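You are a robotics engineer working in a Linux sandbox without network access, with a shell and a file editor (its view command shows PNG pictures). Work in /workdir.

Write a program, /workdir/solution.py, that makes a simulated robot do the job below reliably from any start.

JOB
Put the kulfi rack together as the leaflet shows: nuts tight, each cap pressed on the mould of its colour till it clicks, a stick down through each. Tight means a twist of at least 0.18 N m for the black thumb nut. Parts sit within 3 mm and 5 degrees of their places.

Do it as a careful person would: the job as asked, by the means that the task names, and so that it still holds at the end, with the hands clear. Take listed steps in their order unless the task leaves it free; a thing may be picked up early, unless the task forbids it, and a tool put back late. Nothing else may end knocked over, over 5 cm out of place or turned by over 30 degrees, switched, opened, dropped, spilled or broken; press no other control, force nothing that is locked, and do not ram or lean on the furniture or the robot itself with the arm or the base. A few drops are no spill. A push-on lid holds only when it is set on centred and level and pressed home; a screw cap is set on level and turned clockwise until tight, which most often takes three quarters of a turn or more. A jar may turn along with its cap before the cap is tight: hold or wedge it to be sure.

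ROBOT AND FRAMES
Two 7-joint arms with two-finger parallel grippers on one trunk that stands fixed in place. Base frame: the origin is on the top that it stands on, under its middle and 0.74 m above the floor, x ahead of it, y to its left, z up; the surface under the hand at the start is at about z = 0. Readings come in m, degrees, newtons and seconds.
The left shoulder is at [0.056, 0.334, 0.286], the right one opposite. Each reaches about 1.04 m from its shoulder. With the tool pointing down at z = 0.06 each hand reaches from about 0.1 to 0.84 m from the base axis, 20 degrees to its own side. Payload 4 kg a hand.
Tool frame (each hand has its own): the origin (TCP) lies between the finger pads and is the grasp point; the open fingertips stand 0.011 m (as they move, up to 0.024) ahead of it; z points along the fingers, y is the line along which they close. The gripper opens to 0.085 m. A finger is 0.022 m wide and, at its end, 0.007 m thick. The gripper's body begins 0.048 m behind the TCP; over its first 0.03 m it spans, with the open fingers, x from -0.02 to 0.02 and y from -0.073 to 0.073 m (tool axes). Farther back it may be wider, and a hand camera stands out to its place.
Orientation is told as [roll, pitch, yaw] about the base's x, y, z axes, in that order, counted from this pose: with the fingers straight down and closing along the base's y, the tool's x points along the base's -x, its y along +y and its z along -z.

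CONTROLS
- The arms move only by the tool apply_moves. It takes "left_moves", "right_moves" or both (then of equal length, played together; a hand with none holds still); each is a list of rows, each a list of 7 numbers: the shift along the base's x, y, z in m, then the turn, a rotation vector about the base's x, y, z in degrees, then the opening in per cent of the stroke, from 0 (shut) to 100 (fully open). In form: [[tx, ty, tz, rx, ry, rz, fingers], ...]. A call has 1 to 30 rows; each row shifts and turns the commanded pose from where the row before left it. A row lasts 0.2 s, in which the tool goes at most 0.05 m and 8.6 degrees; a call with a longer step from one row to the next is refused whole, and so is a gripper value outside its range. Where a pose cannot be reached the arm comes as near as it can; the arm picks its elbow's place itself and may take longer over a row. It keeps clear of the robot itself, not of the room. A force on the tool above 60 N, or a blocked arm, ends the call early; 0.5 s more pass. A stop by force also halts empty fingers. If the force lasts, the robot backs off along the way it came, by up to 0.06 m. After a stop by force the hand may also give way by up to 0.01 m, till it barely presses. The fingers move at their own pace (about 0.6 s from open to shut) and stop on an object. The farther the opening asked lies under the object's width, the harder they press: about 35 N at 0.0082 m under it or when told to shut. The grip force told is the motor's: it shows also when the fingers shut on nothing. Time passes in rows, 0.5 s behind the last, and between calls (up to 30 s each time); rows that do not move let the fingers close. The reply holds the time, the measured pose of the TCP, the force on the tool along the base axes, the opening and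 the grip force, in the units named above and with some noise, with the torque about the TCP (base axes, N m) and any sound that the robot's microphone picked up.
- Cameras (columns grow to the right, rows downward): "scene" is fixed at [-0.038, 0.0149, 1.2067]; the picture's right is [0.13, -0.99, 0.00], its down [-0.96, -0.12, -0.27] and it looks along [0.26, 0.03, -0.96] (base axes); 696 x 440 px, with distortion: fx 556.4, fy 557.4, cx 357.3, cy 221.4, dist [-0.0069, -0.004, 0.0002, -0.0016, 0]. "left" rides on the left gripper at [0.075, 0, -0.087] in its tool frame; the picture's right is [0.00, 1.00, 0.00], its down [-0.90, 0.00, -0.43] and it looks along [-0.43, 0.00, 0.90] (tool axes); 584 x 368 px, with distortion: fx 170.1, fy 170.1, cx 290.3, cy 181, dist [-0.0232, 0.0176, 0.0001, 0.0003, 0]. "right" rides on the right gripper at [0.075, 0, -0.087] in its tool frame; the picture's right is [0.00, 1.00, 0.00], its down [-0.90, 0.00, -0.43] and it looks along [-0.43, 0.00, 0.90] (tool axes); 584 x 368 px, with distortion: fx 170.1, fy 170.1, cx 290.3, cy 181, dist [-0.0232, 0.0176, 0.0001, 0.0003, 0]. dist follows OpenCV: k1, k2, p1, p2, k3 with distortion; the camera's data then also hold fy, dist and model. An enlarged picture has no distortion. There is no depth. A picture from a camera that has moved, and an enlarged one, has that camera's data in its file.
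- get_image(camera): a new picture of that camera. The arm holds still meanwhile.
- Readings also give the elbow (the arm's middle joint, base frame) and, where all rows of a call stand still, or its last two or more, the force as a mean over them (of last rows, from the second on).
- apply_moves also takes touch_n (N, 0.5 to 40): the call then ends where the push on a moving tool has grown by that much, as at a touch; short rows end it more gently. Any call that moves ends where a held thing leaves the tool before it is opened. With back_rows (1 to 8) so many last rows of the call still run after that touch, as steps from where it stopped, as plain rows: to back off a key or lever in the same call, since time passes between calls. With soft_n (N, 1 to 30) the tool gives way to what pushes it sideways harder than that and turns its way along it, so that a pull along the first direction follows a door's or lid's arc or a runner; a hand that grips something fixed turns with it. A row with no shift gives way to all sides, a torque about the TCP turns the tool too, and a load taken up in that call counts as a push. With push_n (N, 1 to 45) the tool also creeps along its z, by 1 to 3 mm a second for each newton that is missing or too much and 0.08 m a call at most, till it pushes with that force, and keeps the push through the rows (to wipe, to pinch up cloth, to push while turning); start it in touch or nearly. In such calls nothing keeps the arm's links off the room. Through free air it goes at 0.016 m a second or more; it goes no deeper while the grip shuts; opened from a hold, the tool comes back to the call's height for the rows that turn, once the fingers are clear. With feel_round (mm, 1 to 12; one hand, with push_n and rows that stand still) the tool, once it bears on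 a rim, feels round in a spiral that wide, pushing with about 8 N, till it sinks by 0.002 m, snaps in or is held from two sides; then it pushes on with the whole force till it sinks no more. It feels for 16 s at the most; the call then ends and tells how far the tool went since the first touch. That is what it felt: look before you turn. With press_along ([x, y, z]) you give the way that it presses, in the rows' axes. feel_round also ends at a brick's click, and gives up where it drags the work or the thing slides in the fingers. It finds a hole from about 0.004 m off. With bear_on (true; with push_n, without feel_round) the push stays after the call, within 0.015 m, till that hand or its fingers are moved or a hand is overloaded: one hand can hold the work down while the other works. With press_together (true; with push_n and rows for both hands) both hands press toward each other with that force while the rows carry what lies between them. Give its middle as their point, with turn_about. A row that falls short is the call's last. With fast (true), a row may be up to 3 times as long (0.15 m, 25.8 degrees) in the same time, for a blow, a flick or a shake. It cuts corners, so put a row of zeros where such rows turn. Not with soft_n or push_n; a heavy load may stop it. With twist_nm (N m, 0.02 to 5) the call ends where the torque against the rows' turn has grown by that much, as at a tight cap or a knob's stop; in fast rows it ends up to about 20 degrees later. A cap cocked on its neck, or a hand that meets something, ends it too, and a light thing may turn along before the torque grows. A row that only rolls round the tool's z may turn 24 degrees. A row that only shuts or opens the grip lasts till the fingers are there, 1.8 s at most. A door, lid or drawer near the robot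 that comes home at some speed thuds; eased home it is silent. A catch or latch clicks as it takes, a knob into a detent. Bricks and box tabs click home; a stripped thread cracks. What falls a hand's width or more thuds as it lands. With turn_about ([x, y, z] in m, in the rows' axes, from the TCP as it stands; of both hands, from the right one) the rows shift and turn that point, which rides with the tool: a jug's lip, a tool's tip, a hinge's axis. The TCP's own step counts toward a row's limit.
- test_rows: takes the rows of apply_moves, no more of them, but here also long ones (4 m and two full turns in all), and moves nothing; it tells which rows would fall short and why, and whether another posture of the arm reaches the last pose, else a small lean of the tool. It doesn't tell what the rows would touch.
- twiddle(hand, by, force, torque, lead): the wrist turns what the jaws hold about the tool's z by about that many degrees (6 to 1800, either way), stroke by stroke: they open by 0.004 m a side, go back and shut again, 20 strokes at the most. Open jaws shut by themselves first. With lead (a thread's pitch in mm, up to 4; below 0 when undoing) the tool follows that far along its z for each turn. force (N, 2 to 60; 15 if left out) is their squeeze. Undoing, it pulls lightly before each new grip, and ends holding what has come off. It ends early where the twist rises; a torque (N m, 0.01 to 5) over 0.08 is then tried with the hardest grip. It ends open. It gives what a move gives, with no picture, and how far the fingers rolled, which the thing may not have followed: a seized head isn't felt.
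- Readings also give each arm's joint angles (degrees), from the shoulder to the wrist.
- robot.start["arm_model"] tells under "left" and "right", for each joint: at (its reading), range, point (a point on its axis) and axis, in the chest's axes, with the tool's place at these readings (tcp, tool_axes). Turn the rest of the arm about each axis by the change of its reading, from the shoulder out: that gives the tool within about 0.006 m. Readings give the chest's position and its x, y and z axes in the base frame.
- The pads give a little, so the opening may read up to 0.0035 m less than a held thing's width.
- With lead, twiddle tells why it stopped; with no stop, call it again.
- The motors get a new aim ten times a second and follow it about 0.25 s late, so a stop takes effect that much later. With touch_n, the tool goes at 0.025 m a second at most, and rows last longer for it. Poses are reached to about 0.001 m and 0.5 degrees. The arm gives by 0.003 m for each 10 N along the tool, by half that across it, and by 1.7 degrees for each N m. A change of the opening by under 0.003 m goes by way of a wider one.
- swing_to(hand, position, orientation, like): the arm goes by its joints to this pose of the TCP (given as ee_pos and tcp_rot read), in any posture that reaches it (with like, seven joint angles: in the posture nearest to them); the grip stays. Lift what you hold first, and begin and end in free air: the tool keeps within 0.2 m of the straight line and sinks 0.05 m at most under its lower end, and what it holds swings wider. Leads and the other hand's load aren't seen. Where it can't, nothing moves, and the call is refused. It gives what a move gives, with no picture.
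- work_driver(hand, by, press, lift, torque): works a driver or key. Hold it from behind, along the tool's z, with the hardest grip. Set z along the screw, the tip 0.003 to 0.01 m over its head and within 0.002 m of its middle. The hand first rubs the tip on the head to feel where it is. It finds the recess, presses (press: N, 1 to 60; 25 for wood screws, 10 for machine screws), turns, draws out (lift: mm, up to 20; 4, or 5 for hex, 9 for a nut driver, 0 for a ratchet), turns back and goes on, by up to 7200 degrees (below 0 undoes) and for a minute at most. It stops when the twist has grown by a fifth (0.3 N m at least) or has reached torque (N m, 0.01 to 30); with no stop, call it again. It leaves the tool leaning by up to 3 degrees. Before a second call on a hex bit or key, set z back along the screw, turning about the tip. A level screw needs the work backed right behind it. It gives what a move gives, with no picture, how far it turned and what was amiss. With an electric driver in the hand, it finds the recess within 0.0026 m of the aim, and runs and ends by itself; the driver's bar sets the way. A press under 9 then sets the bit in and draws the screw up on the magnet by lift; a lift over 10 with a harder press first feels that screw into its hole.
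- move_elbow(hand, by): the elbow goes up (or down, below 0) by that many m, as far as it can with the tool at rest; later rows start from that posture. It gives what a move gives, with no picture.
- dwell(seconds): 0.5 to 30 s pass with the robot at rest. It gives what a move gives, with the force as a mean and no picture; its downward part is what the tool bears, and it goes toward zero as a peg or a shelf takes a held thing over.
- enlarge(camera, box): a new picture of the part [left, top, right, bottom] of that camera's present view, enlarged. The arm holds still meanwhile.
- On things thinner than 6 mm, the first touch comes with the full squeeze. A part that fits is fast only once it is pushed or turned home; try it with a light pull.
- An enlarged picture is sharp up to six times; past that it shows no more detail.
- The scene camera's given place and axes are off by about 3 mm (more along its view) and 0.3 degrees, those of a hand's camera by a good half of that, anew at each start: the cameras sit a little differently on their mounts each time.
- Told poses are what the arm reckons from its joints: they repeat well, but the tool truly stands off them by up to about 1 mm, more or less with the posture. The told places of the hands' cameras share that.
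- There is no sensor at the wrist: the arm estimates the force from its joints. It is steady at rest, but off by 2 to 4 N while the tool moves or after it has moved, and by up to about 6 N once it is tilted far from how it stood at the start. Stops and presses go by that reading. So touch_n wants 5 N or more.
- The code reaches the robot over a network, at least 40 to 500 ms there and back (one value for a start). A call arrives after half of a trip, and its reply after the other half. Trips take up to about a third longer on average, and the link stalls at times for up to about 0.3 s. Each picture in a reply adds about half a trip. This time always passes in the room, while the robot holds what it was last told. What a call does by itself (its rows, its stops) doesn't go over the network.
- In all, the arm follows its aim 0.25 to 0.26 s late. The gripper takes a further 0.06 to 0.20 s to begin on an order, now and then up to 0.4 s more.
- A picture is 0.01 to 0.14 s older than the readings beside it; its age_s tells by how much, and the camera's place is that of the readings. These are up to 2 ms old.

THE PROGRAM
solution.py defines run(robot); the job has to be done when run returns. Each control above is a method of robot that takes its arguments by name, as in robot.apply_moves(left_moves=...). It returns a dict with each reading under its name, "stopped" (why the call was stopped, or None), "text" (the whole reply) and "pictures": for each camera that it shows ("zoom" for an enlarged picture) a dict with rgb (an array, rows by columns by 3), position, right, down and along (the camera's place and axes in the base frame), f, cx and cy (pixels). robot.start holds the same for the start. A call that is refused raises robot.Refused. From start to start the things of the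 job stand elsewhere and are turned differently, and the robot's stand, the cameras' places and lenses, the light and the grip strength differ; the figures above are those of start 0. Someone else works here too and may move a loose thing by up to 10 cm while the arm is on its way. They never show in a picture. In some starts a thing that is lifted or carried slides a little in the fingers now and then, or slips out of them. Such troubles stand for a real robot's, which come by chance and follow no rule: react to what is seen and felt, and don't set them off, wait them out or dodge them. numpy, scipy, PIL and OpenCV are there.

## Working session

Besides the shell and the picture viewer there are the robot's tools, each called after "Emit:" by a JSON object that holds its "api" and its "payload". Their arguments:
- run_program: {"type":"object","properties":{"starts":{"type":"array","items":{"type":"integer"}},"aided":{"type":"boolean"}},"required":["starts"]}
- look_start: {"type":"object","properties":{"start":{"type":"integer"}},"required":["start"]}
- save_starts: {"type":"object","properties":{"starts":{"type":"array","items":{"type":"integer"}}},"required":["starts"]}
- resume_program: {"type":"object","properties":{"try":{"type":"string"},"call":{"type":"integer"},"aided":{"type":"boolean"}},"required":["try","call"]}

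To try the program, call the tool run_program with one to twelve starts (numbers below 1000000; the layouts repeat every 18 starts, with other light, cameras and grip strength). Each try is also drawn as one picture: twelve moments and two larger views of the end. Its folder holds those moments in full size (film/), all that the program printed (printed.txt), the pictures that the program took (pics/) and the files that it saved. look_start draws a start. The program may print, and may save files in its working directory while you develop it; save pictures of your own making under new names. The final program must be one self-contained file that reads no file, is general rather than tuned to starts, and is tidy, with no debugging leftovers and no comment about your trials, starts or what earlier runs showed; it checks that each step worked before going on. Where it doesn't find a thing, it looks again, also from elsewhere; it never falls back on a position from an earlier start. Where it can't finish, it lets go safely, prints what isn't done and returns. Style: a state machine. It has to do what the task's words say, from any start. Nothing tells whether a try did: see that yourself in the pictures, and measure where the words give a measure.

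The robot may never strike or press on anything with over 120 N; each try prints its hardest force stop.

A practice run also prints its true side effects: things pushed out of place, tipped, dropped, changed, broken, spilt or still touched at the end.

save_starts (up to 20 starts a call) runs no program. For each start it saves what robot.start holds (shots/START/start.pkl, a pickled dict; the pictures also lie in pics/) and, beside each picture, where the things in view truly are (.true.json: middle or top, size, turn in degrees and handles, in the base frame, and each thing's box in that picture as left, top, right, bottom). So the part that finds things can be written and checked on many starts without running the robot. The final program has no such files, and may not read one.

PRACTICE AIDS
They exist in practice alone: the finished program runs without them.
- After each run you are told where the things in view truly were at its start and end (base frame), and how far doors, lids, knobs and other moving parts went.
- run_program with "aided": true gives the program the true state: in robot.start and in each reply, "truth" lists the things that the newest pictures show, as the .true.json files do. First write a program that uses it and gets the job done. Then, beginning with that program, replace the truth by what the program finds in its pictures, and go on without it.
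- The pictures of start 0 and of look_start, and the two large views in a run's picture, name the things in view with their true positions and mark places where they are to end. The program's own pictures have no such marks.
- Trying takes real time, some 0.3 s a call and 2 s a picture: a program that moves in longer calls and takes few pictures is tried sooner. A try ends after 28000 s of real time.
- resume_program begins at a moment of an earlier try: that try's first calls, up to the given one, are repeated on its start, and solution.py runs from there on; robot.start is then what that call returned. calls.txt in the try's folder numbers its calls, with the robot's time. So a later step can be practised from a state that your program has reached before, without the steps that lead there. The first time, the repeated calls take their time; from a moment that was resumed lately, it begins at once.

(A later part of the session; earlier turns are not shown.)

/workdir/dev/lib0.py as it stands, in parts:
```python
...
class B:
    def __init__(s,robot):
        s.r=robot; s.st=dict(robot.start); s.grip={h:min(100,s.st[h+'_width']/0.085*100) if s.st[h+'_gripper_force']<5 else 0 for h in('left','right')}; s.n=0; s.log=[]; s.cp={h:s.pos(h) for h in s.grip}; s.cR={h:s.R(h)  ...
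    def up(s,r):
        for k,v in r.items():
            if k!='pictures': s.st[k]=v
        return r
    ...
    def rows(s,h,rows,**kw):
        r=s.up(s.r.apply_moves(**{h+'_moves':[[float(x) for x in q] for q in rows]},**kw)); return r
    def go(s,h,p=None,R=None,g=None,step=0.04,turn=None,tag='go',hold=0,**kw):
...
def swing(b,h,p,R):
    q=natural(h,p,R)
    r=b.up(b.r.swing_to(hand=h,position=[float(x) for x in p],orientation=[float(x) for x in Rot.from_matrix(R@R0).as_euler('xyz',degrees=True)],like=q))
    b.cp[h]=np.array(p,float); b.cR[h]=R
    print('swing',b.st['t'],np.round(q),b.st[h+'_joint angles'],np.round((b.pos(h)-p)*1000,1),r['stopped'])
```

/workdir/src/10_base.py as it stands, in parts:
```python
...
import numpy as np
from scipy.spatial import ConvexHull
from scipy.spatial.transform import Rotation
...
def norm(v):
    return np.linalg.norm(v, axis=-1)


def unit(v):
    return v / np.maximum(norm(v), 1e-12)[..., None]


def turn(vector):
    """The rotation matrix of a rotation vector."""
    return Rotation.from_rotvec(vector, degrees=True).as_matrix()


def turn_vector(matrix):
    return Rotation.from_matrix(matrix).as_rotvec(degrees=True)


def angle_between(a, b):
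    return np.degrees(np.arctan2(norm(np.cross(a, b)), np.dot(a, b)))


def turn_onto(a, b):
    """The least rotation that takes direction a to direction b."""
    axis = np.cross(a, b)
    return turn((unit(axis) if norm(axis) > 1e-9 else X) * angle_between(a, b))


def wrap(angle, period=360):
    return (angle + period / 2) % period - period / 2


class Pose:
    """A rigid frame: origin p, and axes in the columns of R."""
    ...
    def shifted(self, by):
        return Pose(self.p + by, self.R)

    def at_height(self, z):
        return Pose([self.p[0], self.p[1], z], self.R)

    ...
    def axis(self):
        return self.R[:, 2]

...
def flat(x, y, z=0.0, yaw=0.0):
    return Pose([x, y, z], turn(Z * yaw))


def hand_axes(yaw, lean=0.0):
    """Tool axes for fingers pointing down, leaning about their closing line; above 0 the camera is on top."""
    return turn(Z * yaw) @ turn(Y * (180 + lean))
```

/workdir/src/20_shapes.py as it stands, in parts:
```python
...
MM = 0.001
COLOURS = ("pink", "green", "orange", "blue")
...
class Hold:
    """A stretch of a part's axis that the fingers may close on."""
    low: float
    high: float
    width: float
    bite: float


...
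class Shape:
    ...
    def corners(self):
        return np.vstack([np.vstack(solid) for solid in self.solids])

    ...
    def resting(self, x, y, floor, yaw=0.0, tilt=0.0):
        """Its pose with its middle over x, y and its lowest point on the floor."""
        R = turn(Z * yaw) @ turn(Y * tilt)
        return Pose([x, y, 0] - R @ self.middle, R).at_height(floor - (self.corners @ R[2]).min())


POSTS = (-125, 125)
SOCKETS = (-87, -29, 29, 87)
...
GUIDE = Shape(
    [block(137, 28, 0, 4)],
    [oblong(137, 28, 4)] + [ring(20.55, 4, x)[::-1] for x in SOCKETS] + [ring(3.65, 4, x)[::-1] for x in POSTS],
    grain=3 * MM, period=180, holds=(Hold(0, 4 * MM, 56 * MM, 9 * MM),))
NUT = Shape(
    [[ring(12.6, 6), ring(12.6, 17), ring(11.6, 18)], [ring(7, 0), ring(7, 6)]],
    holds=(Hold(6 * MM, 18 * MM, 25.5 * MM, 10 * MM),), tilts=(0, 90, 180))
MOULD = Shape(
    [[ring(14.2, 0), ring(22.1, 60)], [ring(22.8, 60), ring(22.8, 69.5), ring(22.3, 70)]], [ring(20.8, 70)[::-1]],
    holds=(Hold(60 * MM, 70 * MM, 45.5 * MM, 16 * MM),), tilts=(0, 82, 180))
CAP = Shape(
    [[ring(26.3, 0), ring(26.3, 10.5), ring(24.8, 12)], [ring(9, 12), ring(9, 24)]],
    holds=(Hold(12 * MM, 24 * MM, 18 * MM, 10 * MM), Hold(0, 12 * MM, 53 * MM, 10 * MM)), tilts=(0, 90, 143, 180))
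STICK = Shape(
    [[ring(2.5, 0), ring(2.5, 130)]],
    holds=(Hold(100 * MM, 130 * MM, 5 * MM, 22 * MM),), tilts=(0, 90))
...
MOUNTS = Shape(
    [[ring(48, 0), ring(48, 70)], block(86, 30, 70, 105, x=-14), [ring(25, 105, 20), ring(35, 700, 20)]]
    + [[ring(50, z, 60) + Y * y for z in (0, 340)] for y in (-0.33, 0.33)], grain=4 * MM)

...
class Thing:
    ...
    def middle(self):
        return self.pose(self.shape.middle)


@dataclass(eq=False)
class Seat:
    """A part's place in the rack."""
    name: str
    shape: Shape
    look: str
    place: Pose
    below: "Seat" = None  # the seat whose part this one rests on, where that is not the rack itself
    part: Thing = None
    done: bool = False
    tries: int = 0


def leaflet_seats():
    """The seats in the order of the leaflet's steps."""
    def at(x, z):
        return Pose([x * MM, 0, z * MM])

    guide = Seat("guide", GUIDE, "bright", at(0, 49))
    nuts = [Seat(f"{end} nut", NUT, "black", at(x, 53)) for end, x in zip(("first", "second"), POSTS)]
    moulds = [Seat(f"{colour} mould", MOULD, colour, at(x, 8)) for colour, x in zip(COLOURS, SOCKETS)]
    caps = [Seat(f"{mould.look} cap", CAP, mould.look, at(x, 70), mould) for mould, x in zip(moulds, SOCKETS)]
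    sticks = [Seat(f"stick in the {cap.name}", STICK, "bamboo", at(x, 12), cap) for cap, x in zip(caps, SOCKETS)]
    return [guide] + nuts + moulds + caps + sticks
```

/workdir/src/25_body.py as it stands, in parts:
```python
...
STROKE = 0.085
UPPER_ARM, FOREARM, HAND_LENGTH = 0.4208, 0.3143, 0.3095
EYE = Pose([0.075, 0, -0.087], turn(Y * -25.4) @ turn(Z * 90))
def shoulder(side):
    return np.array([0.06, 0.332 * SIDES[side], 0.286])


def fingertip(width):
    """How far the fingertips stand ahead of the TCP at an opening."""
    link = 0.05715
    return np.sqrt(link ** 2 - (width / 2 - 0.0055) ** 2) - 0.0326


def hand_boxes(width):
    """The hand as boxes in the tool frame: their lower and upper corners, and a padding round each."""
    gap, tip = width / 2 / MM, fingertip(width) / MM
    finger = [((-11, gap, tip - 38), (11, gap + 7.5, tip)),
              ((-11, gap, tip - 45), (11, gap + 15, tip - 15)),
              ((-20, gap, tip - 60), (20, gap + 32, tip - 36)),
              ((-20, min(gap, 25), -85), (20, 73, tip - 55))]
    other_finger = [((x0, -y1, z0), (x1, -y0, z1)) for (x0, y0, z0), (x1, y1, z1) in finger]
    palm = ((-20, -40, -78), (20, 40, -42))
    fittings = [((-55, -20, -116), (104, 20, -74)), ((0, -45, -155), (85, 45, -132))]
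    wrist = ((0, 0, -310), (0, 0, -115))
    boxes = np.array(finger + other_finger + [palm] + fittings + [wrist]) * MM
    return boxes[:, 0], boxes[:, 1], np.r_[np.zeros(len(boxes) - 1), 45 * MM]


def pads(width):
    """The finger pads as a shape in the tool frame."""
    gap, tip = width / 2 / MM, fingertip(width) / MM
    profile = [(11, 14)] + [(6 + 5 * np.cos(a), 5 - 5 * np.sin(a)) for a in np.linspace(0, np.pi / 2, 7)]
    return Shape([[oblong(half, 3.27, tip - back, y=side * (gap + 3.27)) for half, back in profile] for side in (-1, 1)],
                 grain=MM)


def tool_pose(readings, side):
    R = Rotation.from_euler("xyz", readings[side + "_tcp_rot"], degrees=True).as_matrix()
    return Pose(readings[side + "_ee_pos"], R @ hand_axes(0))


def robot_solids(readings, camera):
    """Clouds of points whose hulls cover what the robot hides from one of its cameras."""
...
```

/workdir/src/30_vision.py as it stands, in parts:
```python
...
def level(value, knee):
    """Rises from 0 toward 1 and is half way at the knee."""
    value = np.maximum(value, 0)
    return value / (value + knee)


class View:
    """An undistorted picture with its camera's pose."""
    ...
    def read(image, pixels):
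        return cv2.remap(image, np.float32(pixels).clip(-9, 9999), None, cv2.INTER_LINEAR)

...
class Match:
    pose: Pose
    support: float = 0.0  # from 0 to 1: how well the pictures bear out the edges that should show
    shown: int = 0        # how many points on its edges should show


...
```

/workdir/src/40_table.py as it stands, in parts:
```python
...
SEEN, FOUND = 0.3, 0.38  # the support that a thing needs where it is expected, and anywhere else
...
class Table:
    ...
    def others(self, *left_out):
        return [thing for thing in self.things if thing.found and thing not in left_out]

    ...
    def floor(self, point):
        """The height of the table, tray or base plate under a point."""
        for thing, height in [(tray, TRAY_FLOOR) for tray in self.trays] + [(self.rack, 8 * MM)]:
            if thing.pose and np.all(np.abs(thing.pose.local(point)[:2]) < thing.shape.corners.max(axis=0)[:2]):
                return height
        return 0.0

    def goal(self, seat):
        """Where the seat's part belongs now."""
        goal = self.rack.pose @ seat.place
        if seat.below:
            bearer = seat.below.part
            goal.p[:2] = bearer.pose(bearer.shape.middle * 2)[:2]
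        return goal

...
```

```bash
cd /workdir; python - <<'E'
def sub(f,a,b):
    s=open(f).read(); assert a in s,(f,a); open(f,'w').write(s.replace(a,b))
sub('src/10_base.py','''def wrap(angle''','''def heading(v):
    return np.degrees(np.arctan2(v[1], v[0]))


def wrap(angle''')
sub('src/25_body.py','''    finger = [((-11, gap, tip - 38), (11, gap + 7.5, tip)),
''','''    finger = [((-8, gap, tip - 38), (8, gap + 7.5, tip)),
              ((-11, gap, tip - 38), (11, gap + 7.5, tip - 3)),
''')
sub('src/20_shapes.py','''    place: Pose
    below''','''    place: Pose
    entry: float          # how far above its place the part can first touch the rack
    below''')
s=open('src/20_shapes.py').read()
i=s.index('    guide = Seat("guide"')
s=s[:i]+'''    guide = Seat("guide", GUIDE, "bright", at(0, 49), 14 * MM)
    nuts = [Seat(f"{end} nut", NUT, "black", at(x, 53), 10 * MM) for end, x in zip(("first", "second"), POSTS)]
    moulds, caps, sticks = [], [], []
    for colour, x in zip(COLOURS, SOCKETS):
        moulds.append(Seat(f"{colour} mould", MOULD, colour, at(x, 8), 45 * MM))
        caps.append(Seat(f"{colour} cap", CAP, colour, at(x, 70), 8 * MM, moulds[-1]))
        sticks.append(Seat(f"stick in the {colour} cap", STICK, "bamboo", at(x, 12), 82 * MM, caps[-1]))
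    return [guide] + nuts + moulds + caps + sticks
'''
open('src/20_shapes.py','w').write(s)
sub('src/25_body.py','''def fingertip(width):''','''def arm_links(side, tool):
    """Shoulder, elbow and wrist for a tool pose, with the elbow as high as it goes."""
    span = tool(-Z * HAND_LENGTH) - shoulder(side)
    along = (UPPER_ARM ** 2 - FOREARM ** 2 + span @ span) / (2 * norm(span))
    rise = unit(Z * (span @ span) - span * span[2]) * np.sqrt(max(0, UPPER_ARM ** 2 - along ** 2))
    return shoulder(side) + np.array([0 * span, unit(span) * along + rise, span])


def joint_angles(side, tool):
    upper_arm, forearm = np.diff(arm_links(side, tool), axis=0)
    bearing = heading(upper_arm + forearm)
    plane = turn(Z * bearing)
    first, second = (heading([link[2], link @ plane[:, 0]]) for link in (upper_arm, forearm))
    hand = (plane @ turn(Y * second)).T @ tool.R
    swivel, roll = heading(hand[:, 2]), -heading(hand[2])
    sign = SIDES[side]
    return np.array([-sign * bearing, first, 0, second - first, sign * swivel, angle_between(hand[2], Z), sign * roll])


BEARING, RADIUS, HEIGHT, ROLL = range(4)


def stance_of(side, tool):
    """A tool pose as the arm takes it: the wrist's bearing and radius, and the tool's height, roll and tilt."""
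    span = tool(-Z * HAND_LENGTH) - shoulder(side)
    R = turn(-Z * heading(span)) @ tool.R
    tilt = turn_onto(-Z, R[:, 2])
    return np.r_[heading(span), norm(span[:2]), tool.p[2], Pose(R=tilt.T @ R).yaw % 360, turn_vector(tilt)]


def pose_of(side, stance):
    plane = turn(Z * stance[BEARING])
    R = plane @ turn(stance[4:]) @ hand_axes(stance[ROLL])
    return Pose(shoulder(side) + plane[:, 0] * stance[RADIUS] + R[:, 2] * HAND_LENGTH, R).at_height(stance[HEIGHT])


def rest_pose(side):
    return pose_of(side, [80 * SIDES[side], 0.36, 0.25, 180, 0, 0, 0])


def fingertip(width):''')
E
cat > src/50_space.py <<'E'


# ------------------------------------------------------------------------------------ ways for the arms

ROLLS = (38, 322)    # the rolls that the wrist takes without the elbow swinging aside
TRAVEL_HEIGHT = 0.1  # over every loose part but the sticks
LIFT = 0.06
NEAREST_WALL, SHELF_DEPTH, SHELF_HEIGHT = 0.65, 0.32, 0.665
OPEN_BY = 16 * MM    # how much wider than a part the fingers are as they come and go


def box_corners(low, high):
    return np.where(np.array(list(product((0, 1), repeat=3)))[:, None], high, low)


def sweep(side, start, end):
    """Tool poses, half a row apart, from one stance to another."""
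    rough = [pose_of(side, stance) for stance in np.linspace(start, end, 5)]
    count = int(4 * max(rows_needed(a, b) for a, b in zip(rough, rough[1:])) + 0.99)
    return [pose_of(side, stance) for stance in np.linspace(start, end, 2 * count + 1)[1:]]


def offset(a, b):
    """The shift and the turn from one pose to another."""
    return np.r_[b.p - a.p, turn_vector(b.R @ a.R.T)]


def rows_needed(a, b, step=0.045):
    return max(norm(offset(a, b).reshape(2, 3)) / (step, 8.2))


class Space:
    """The room that an arm has, with its fingers at an opening and maybe a part in them."""

    def __init__(self, table, side, opening, left_out=(), load=None):
        things = table.others(*left_out)
        self.side = side
        self.points = np.vstack([MOUNTS.skin] + [thing.pose(thing.shape.skin) for thing in things])
        self.tall = self.points[(self.points[:, 2] > 0.1) & (norm((self.points - shoulder(side))[:, :2]) > 0.07)][::4]
        self.wall = max(NEAREST_WALL, self.points[:, 0].max() + 0.03)
        self.bodies = [(Pose(), *hand_boxes(opening))]
        if load:
            shape, grip = load
            self.bodies.append((grip, shape.corners.min(axis=0)[None], shape.corners.max(axis=0)[None], np.zeros(1)))

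    def extent(self, tool, direction):
        """How far the hand and its load reach in a direction."""
        return max(((tool @ frame)(box_corners(low, high)) @ direction + padding).max()
                   for frame, low, high, padding in self.bodies)

    def gap(self, tool):
        """How near the hand and its load come to anything but the table; gaps over 0.03 m count as that."""
        near = self.points[self.points[:, 2] > -self.extent(tool, -Z) - 0.03]
        gap = min(0.03, self.wall - 0.01 - self.extent(tool, X))
        for frame, lows, highs, paddings in self.bodies:
            local = (tool @ frame).local(near)
            local = local[np.all((local > lows.min(axis=0) - 0.075) & (local < highs.max(axis=0) + 0.03), axis=1)]
            outside = np.maximum(lows[:, None] - local, local - highs[:, None]).clip(0)
            gap = (norm(outside) - paddings[:, None]).min(initial=gap)
        return gap

    def reaches(self, tool):
        """Whether the arm can hold this pose with its links clear of the shelf, the wall and all else."""
        joints = arm_links(self.side, tool)
        if not 0.262 < norm(joints[2] - joints[0]) < 0.715 or angle_between(joints[2] - joints[1], tool.axis) > 112:
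            return False
        links = np.linspace(joints[:-1], joints[1:], 10).reshape(-1, 3)
        to_shelf = norm(((self.wall - SHELF_DEPTH, SHELF_HEIGHT) - links[:, ::2]).clip(0))
        return min(to_shelf.min(), self.wall - links[:, 0].max(), norm(self.tall[:, None] - links).min() - 0.01) > 0.06

    def cost(self, tool):
        """How awkward it is to come straight down to this pose; infinite where that can't be done."""
        stance, above = stance_of(self.side, tool), tool.shifted(Z * LIFT)
        if not (ROLLS[0] < stance[ROLL] < ROLLS[1] and self.extent(tool, -Z) < 0
                and self.reaches(tool) and self.reaches(above) and abs(joint_angles(self.side, tool)[6]) < 145
                and self.gap(tool) > 0.5 * MM):
            return np.inf
        room = min(self.gap(tool.shifted(Z * rise)) for rise in np.linspace(10 * MM, LIFT, 3))
        if room < 2 * MM:
            return np.inf
        fold = 0.29 - norm(tool(-Z * HAND_LENGTH) - shoulder(self.side))
        return (180 - tool.tilt) / 10 + abs(stance[ROLL] - 180) / 150 + max(0, 5 - room / (2 * MM)) + max(0, 50 * fold)

    def free_arc(self, tool):
        """How far the tool can roll clockwise from this pose."""
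        arc, roll = 0, stance_of(self.side, tool)[ROLL]
        while roll - arc - 15 > ROLLS[0] and self.gap(tool @ flat(0, 0, yaw=arc + 15)) > 4 * MM:
            arc += 15
        return arc

    def route(self, start, goal):
        """A clear way that goes up, across and down, as legs of tool poses; None if there is none."""
        ends = np.array([stance_of(self.side, tool) for tool in (start, goal)])
        lowest = TRAVEL_HEIGHT + max(tool.p[2] + self.extent(tool, -Z) for tool in (start, goal))

        def passable(tool):
            away = min(norm((tool.p - end.p)[:2]) + MM * norm(offset(tool, end)[3:]) for end in (start, goal))
            return self.reaches(tool) and self.gap(tool) > min(0.02, 0.25 * away)

        for radius, rise, level_way in product((None, 0.3, 0.22), (0, 0.025, 0.055, 0.09, 0.13, 0.19), (False, True)):
            tops = ends.copy()
            tops[:, HEIGHT] = lowest + rise if level_way else np.maximum(ends[:, HEIGHT], lowest + rise)
            drawn_in = tops.copy()
            drawn_in[:, RADIUS] = radius or tops[:, RADIUS]
            stances = [ends[0], tops[0], *drawn_in, tops[1], ends[1]]
            legs = [sweep(self.side, a, b) for a, b in zip(stances, stances[1:])]
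            if all(passable(tool) for leg in legs for tool in leg):
                return [leg[1::2] for leg in legs if leg]
        return None
E
cat > src/55_plan.py <<'E'


# ---------------------------------------------------------------------------------------- grasp planning

LEANS = sorted(np.arange(-172.5, 181, 7.5), key=abs)


def grip_on(hold, lean):
    """A part's pose in the tool frame, for a hand that leans so far from the part's axis."""
    R = hand_axes(0, lean)
    pad_corner = (5 + 6 * abs(R[0, 2]) + 4 * abs(R[2, 2])) * MM
    height = hold.high - hold.bite + pad_corner if abs(lean) <= 60 else (hold.low + hold.high) / 2
    return Pose(Z * height - R[:, 2] * (fingertip(hold.width) - 9 * MM), R).inverse


def hand_poses(shape, pose, grip):
    """The tool poses that hold a part at a pose with the fingers closing level."""
    if not shape.period:
        pose = Pose(pose.p, turn(Z * heading(pose.axis)) @ turn(Y * pose.tilt))
    spins = (0, 180) if shape.period or abs(wrap(pose.tilt, 180)) > 15 else range(0, 360, 15)
    tools = [pose @ flat(0, 0, yaw=spin) @ grip.inverse for spin in spins]
    return [tool for tool in tools if tool.tilt > 88]


def hand_pose(shape, pose, grip, like):
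    """The tool pose that holds a part at a pose and is turned least from another."""
    if shape.period:
        return min(hand_poses(shape, pose, grip), key=lambda tool: norm(offset(like, tool)[3:]), default=like)
    R = turn_onto(like.R @ grip.axis, pose.axis) @ like.R
    return Pose(pose.p - R @ grip.p, R)


def off_the_floor(tool, width, floor):
    """The tool pose, raised where the fingertips would touch the floor."""
    return tool.shifted(Z * max(0, floor + MM - tool(pads(width).corners)[:, 2].min()))


@dataclass
class Move:
    """A part's way to its seat or, where it has to be taken anew first, to a free spot on the table."""
    cost: float
    side: str
    part: Thing
    hold: Hold
    grip: Pose
    pick: Pose
    place: Pose
    spot: Pose = None


class Planner:
    """Chooses the arm and the grasp for one part."""

    def __init__(self, table, part, shunned):
        self.table, self.part, self.shape, self.shunned = table, part, part.shape, shunned
        self.spaces = {(side, hold): Space(table, side, hold.width + OPEN_BY, [part])
                       for side in SIDES for hold in part.shape.holds}

    def move_to(self, goal):
        direct = self.best_move(self.part.pose, goal, seating=True)
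        if direct:
            return direct
        for tilt, (x, y) in product(self.shape.tilts[:2], self.free_spots()):
            spot = self.shape.resting(x, y, 0, heading(self.part.pose.axis) if tilt else self.part.pose.yaw, tilt)
            move = self.best_move(self.part.pose, spot, seating=False)
            if move and (tilt < self.part.pose.tilt - 30 or self.best_move(spot, goal, seating=True)):
                move.spot = spot
                return move
        return None

    def free_spots(self):
        """A few places between the arms that are far from everything."""
        grid = np.array(list(product(np.arange(0.14, 0.5, 0.02), np.arange(-0.5, 0.5, 0.02))))
        grid = grid[np.all([norm(grid - shoulder(side)[:2]) > 0.28 for side in SIDES], axis=0)]
        room = np.minimum(KDTree(next(iter(self.spaces.values())).points[:, :2]).query(grid)[0], 0.1)
        room -= 0.05 * np.abs(grid[:, 1]) + [self.table.covered(np.r_[spot, 0]) for spot in grid]
        spots = []
        while len(spots) < 4 and room.max() > 0.02:
            spots.append(grid[room.argmax()])
            room[norm(grid - spots[-1]) < 0.1] = 0
        return spots

    def best_move(self, source, goal, seating):
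        screwing = seating and self.shape is NUT
        best = None
        for lean, (side, hold) in product(LEANS[:1] if screwing else LEANS, self.spaces):
            extra = 1.5 * self.shape.holds.index(hold)
            least = extra + (abs(abs(lean) - source.tilt) + abs(abs(lean) - goal.tilt)) / 10
            if abs(lean) > hold.lean or best and least > best.cost:
                continue
            space, grip = self.spaces[side, hold], grip_on(hold, lean)
            picks = self.ranked(space, [off_the_floor(tool, hold.width, self.table.floor(source.p))
                                        for tool in hand_poses(self.shape, source, grip)])
            places = picks and self.ranked(space, hand_poses(self.shape, goal, grip), screwing)
            moves = [Move(extra + a + b + norm(offset(pick, place)[3:]) / 200, side, self.part, hold, grip, pick, place)
                     for (a, pick), (b, place) in product(picks, places)]
            for move in sorted(moves, key=lambda move: move.cost)[:2]:
                if (not best or move.cost < best.cost) and self.has_way(move):
                    best = move
        return best

    def ranked(self, space, tools, screwing=False):
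        """The tool poses that the arm can take, each with its cost."""
        costs = []
        for tool in tools:
            cost = space.cost(tool)
            if cost < np.inf:
                cost += 3 * sum(side == space.side and rows_needed(tool, bad) < 3 for side, bad in self.shunned)
                costs.append((cost + ((285 - space.free_arc(tool)) / 15 if screwing else 0), tool))
        return costs

    def has_way(self, move):
        laden = Space(self.table, move.side, move.hold.width, [self.part], (self.shape, move.grip))
        start, end = (laden.above(tool) for tool in (move.pick, move.place))
        return laden.route(start, end) is not None
E
python - <<'E'
def sub(f,a,b):
    s=open(f).read(); assert a in s,(f,a); open(f,'w').write(s.replace(a,b))
sub('/workdir/src/10_base.py','import ConvexHull','import ConvexHull, KDTree')
sub('/workdir/src/20_shapes.py','''    bite: float
''','''    bite: float        # how far below its top the fingertips go
    lean: float = 180  # how far the hand may lean from the axis
''')
sub('/workdir/src/20_shapes.py','Hold(12 * MM, 24 * MM, 18 * MM, 10 * MM), Hold(0, 12 * MM, 53 * MM, 10 * MM)), tilts','Hold(12 * MM, 24 * MM, 18 * MM, 10 * MM, 45), Hold(0, 12 * MM, 53 * MM, 10 * MM)),\n    tilts')
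sub('/workdir/src/20_shapes.py','56 * MM, 9 * MM)','56 * MM, 8 * MM, 53)')
sub('/workdir/src/20_shapes.py','for z in (0, 340)]','for z in (0, 700)]')
sub('/workdir/src/25_body.py','def pads(width):','@lru_cache\ndef pads(width):')
sub('/workdir/src/50_space.py','''    def gap(self, tool):''','''    def above(self, tool):
        """The pose over this one at which ways begin and end."""
        return tool.shifted(Z * max(LIFT, TRAVEL_HEIGHT + 0.01 + self.extent(tool, -Z)))

    def gap(self, tool):''')
sub('/workdir/src/40_table.py','''            if thing.pose and np.all(np.abs(thing.pose.local(point)[:2]) < thing.shape.corners.max(axis=0)[:2]):
                return height
        return 0.0
''','''            if thing.spans(point):
                return height
        return 0.0

    def covered(self, point):
        return any(thing.spans(point) for thing in self.things)
''')
sub('/workdir/src/20_shapes.py','''        return self.pose(self.shape.middle)
''','''        return self.pose(self.shape.middle)

    def spans(self, point):
        """Whether a point lies over it or under it."""
        return bool(self.pose and np.all(np.abs(self.pose.local(point)[:2]) < self.shape.corners.max(axis=0)[:2]))
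''')
E
cat > src/60_arm.py <<'E'


# ---------------------------------------------------------------------------------------------- the arms

class Setback(Exception):
    """A step has not worked out; the job goes on from a safe state."""


class Link:
    """Calls the robot, and keeps its newest readings and what it has heard."""

    def __init__(self, robot):
        self.robot = robot
        self.readings = dict(robot.start)
        self.heard = ""

    def call(self, name, **arguments):
        try:
            reply = getattr(self.robot, name)(**arguments)
        except self.robot.Refused as refusal:
            raise Setback(f"{name} was refused: {refusal}") from refusal
        self.readings.update(reply)
        self.heard += str(reply.get("heard") or "")
        return reply


class Arm:
    def __init__(self, link, side):
        self.link, self.side = link, side
        self.lens = link.robot.start["pictures"][side]
        self.eye_offset = np.zeros(3)  # where the camera truly is, from its told place, on the tool's axes
        self.opening = STROKE

    def reading(self, name):
        return np.array(self.link.readings[f"{self.side}_{name}"])

    @property
    def pose(self):
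        return tool_pose(self.link.readings, self.side)

    def holds(self, width):
        return abs(self.reading("width") - width + 0.5 * MM) < 2.5 * MM and self.reading("gripper_force") > 4

    # Rows go from the measured pose, so what the arm falls short of its aim is made up for in the next move.

    def row(self, step=(0,) * 6):
        return [*map(float, step), float(100 * self.opening / STROKE)]

    def rows_along(self, legs, step=0.046):
        """Rows through each leg's poses, with a rest between legs so that no corner is cut."""
        rows, at = [], self.pose
        for leg in legs:
            for pose in leg:
                count = int(0.97 * rows_needed(at, pose, step)) + 1
                rows += [self.row(offset(at, pose) / count)] * count
                at = pose
            rows.append(self.row())
        return rows[:-1]

    def rows_rolling(self, angle, step=23.5):
        count = int(abs(angle) / step) + 1
        return [self.row(np.r_[0, 0, 0, self.pose.axis * angle / count])] * count

    def rows_opening(self, opening):
        self.opening = np.clip(opening, 0, STROKE)
        return [self.row()]

    def play(self, rows, **guards):
        """Plays the rows and tells whether one of the guards ended them."""
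        for first in range(0, len(rows), 30):
            stopped = self.link.call("apply_moves", **{f"{self.side}_moves": rows[first:first + 30]}, **guards)["stopped"]
            if stopped and not (guards and "asked" in stopped or "feel_round" in guards):
                raise Setback(f"the {self.side} arm was stopped: {stopped}")
            if stopped:
                return True
        return False

    def set_fingers(self, opening):
        self.play(self.rows_opening(opening))

    def follow(self, legs):
        """Goes along a way and checks that it has arrived."""
        self.play(self.rows_along(legs))
        if legs and rows_needed(self.pose, legs[-1][-1]) > 0.4:
            raise Setback(f"the {self.side} arm fell short")

    def go(self, pose):
        self.follow([[pose]])

    def settle(self, pose, tolerance):
        """Goes to a pose and corrects until it is there, sideways, within the tolerance."""
        self.go(pose)
        for _ in range(6):
            error = offset(self.pose, pose)
            if norm(error[:2]) < tolerance and abs(error[2]) < 2 * tolerance and norm(error[3:]) < 0.7 * tolerance / MM:
                return
            self.play([self.row(0.6 * error)])
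        if norm(self.pose.p - pose.p) > 2.5 * MM:
            raise Setback(f"the {self.side} arm did not settle")

    def lower(self, height, step):
        """Goes straight down to a height or until it touches; tells how far above that height it ends."""
        self.play(self.rows_along([[self.pose.at_height(height)]], step), touch_n=7)
        return self.pose.p[2] - height

    def swing(self, pose):
        """Goes to a pose by the joints, ending with the elbow up."""
        angles = Rotation.from_matrix(pose.R @ hand_axes(0).T).as_euler("xyz", degrees=True)
        self.link.call("swing_to", hand=self.side, position=pose.p.tolist(), orientation=angles.tolist(),
                       like=joint_angles(self.side, pose).tolist())

    @property
    def elbow_is_up(self):
        return abs(self.reading("joint angles")[2]) < 60 and norm(
            self.reading("elbow") - arm_links(self.side, self.pose)[1]) < 0.08

    def picture_of(self, points):
        """An enlarged picture that takes in these points, given in the tool frame, as far as the camera can."""
        local = EYE.local(points)
        pixels = local[:, :2] / np.maximum(local[:, 2:], 0.02) * self.lens["f"] + (self.lens["cx"], self.lens["cy"])
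        pixels = pixels.clip((70, 0), np.subtract(self.lens["rgb"].shape[1::-1], (70, 30)))
        middle, half = (pixels.max(axis=0) + pixels.min(axis=0)) / 2, np.maximum(np.ptp(pixels, axis=0) / 2, 31)
        box = np.r_[middle - half, middle + half].clip(0, self.lens["rgb"].shape[1::-1] * 2)
        return self.link.call("enlarge", camera=self.side, box=box.tolist())["pictures"]["zoom"]

    def view(self, points=None):
        """A view of these points and a little round them, or of all that lies under the hand."""
        tool = self.pose
        if points is None:
            points = tool([(0.22, -0.29, 0.27), (-0.24, 0.29, 0.27), (0.22, 0.29, 0.27)])
        points = tool.local(points)
        picture = self.picture_of(np.vstack([points + (8 * MM, 8 * MM, 0), points - (8 * MM, 8 * MM, 0)]))
        return View(picture, self.side, Pose(tool.R @ self.eye_offset), robot_solids(self.link.readings, self.side))

    def true_camera(self):
        """Finds where the camera sits from the look of the open finger pads; tells whether they showed well."""
        shape = pads(float(self.reading("width")))
        views = [View(self.picture_of(np.vstack(pad)), self.side, self.pose.inverse) for pad in shape.solids]
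        match = fit(Thing(shape, "dark"), Pose(), views, (6, 6, 6), (0, 0, 0))
        if match.support > SEEN:
            self.eye_offset = -match.pose.p
        return match.support > FOUND
E
```

```text
(no output)
```

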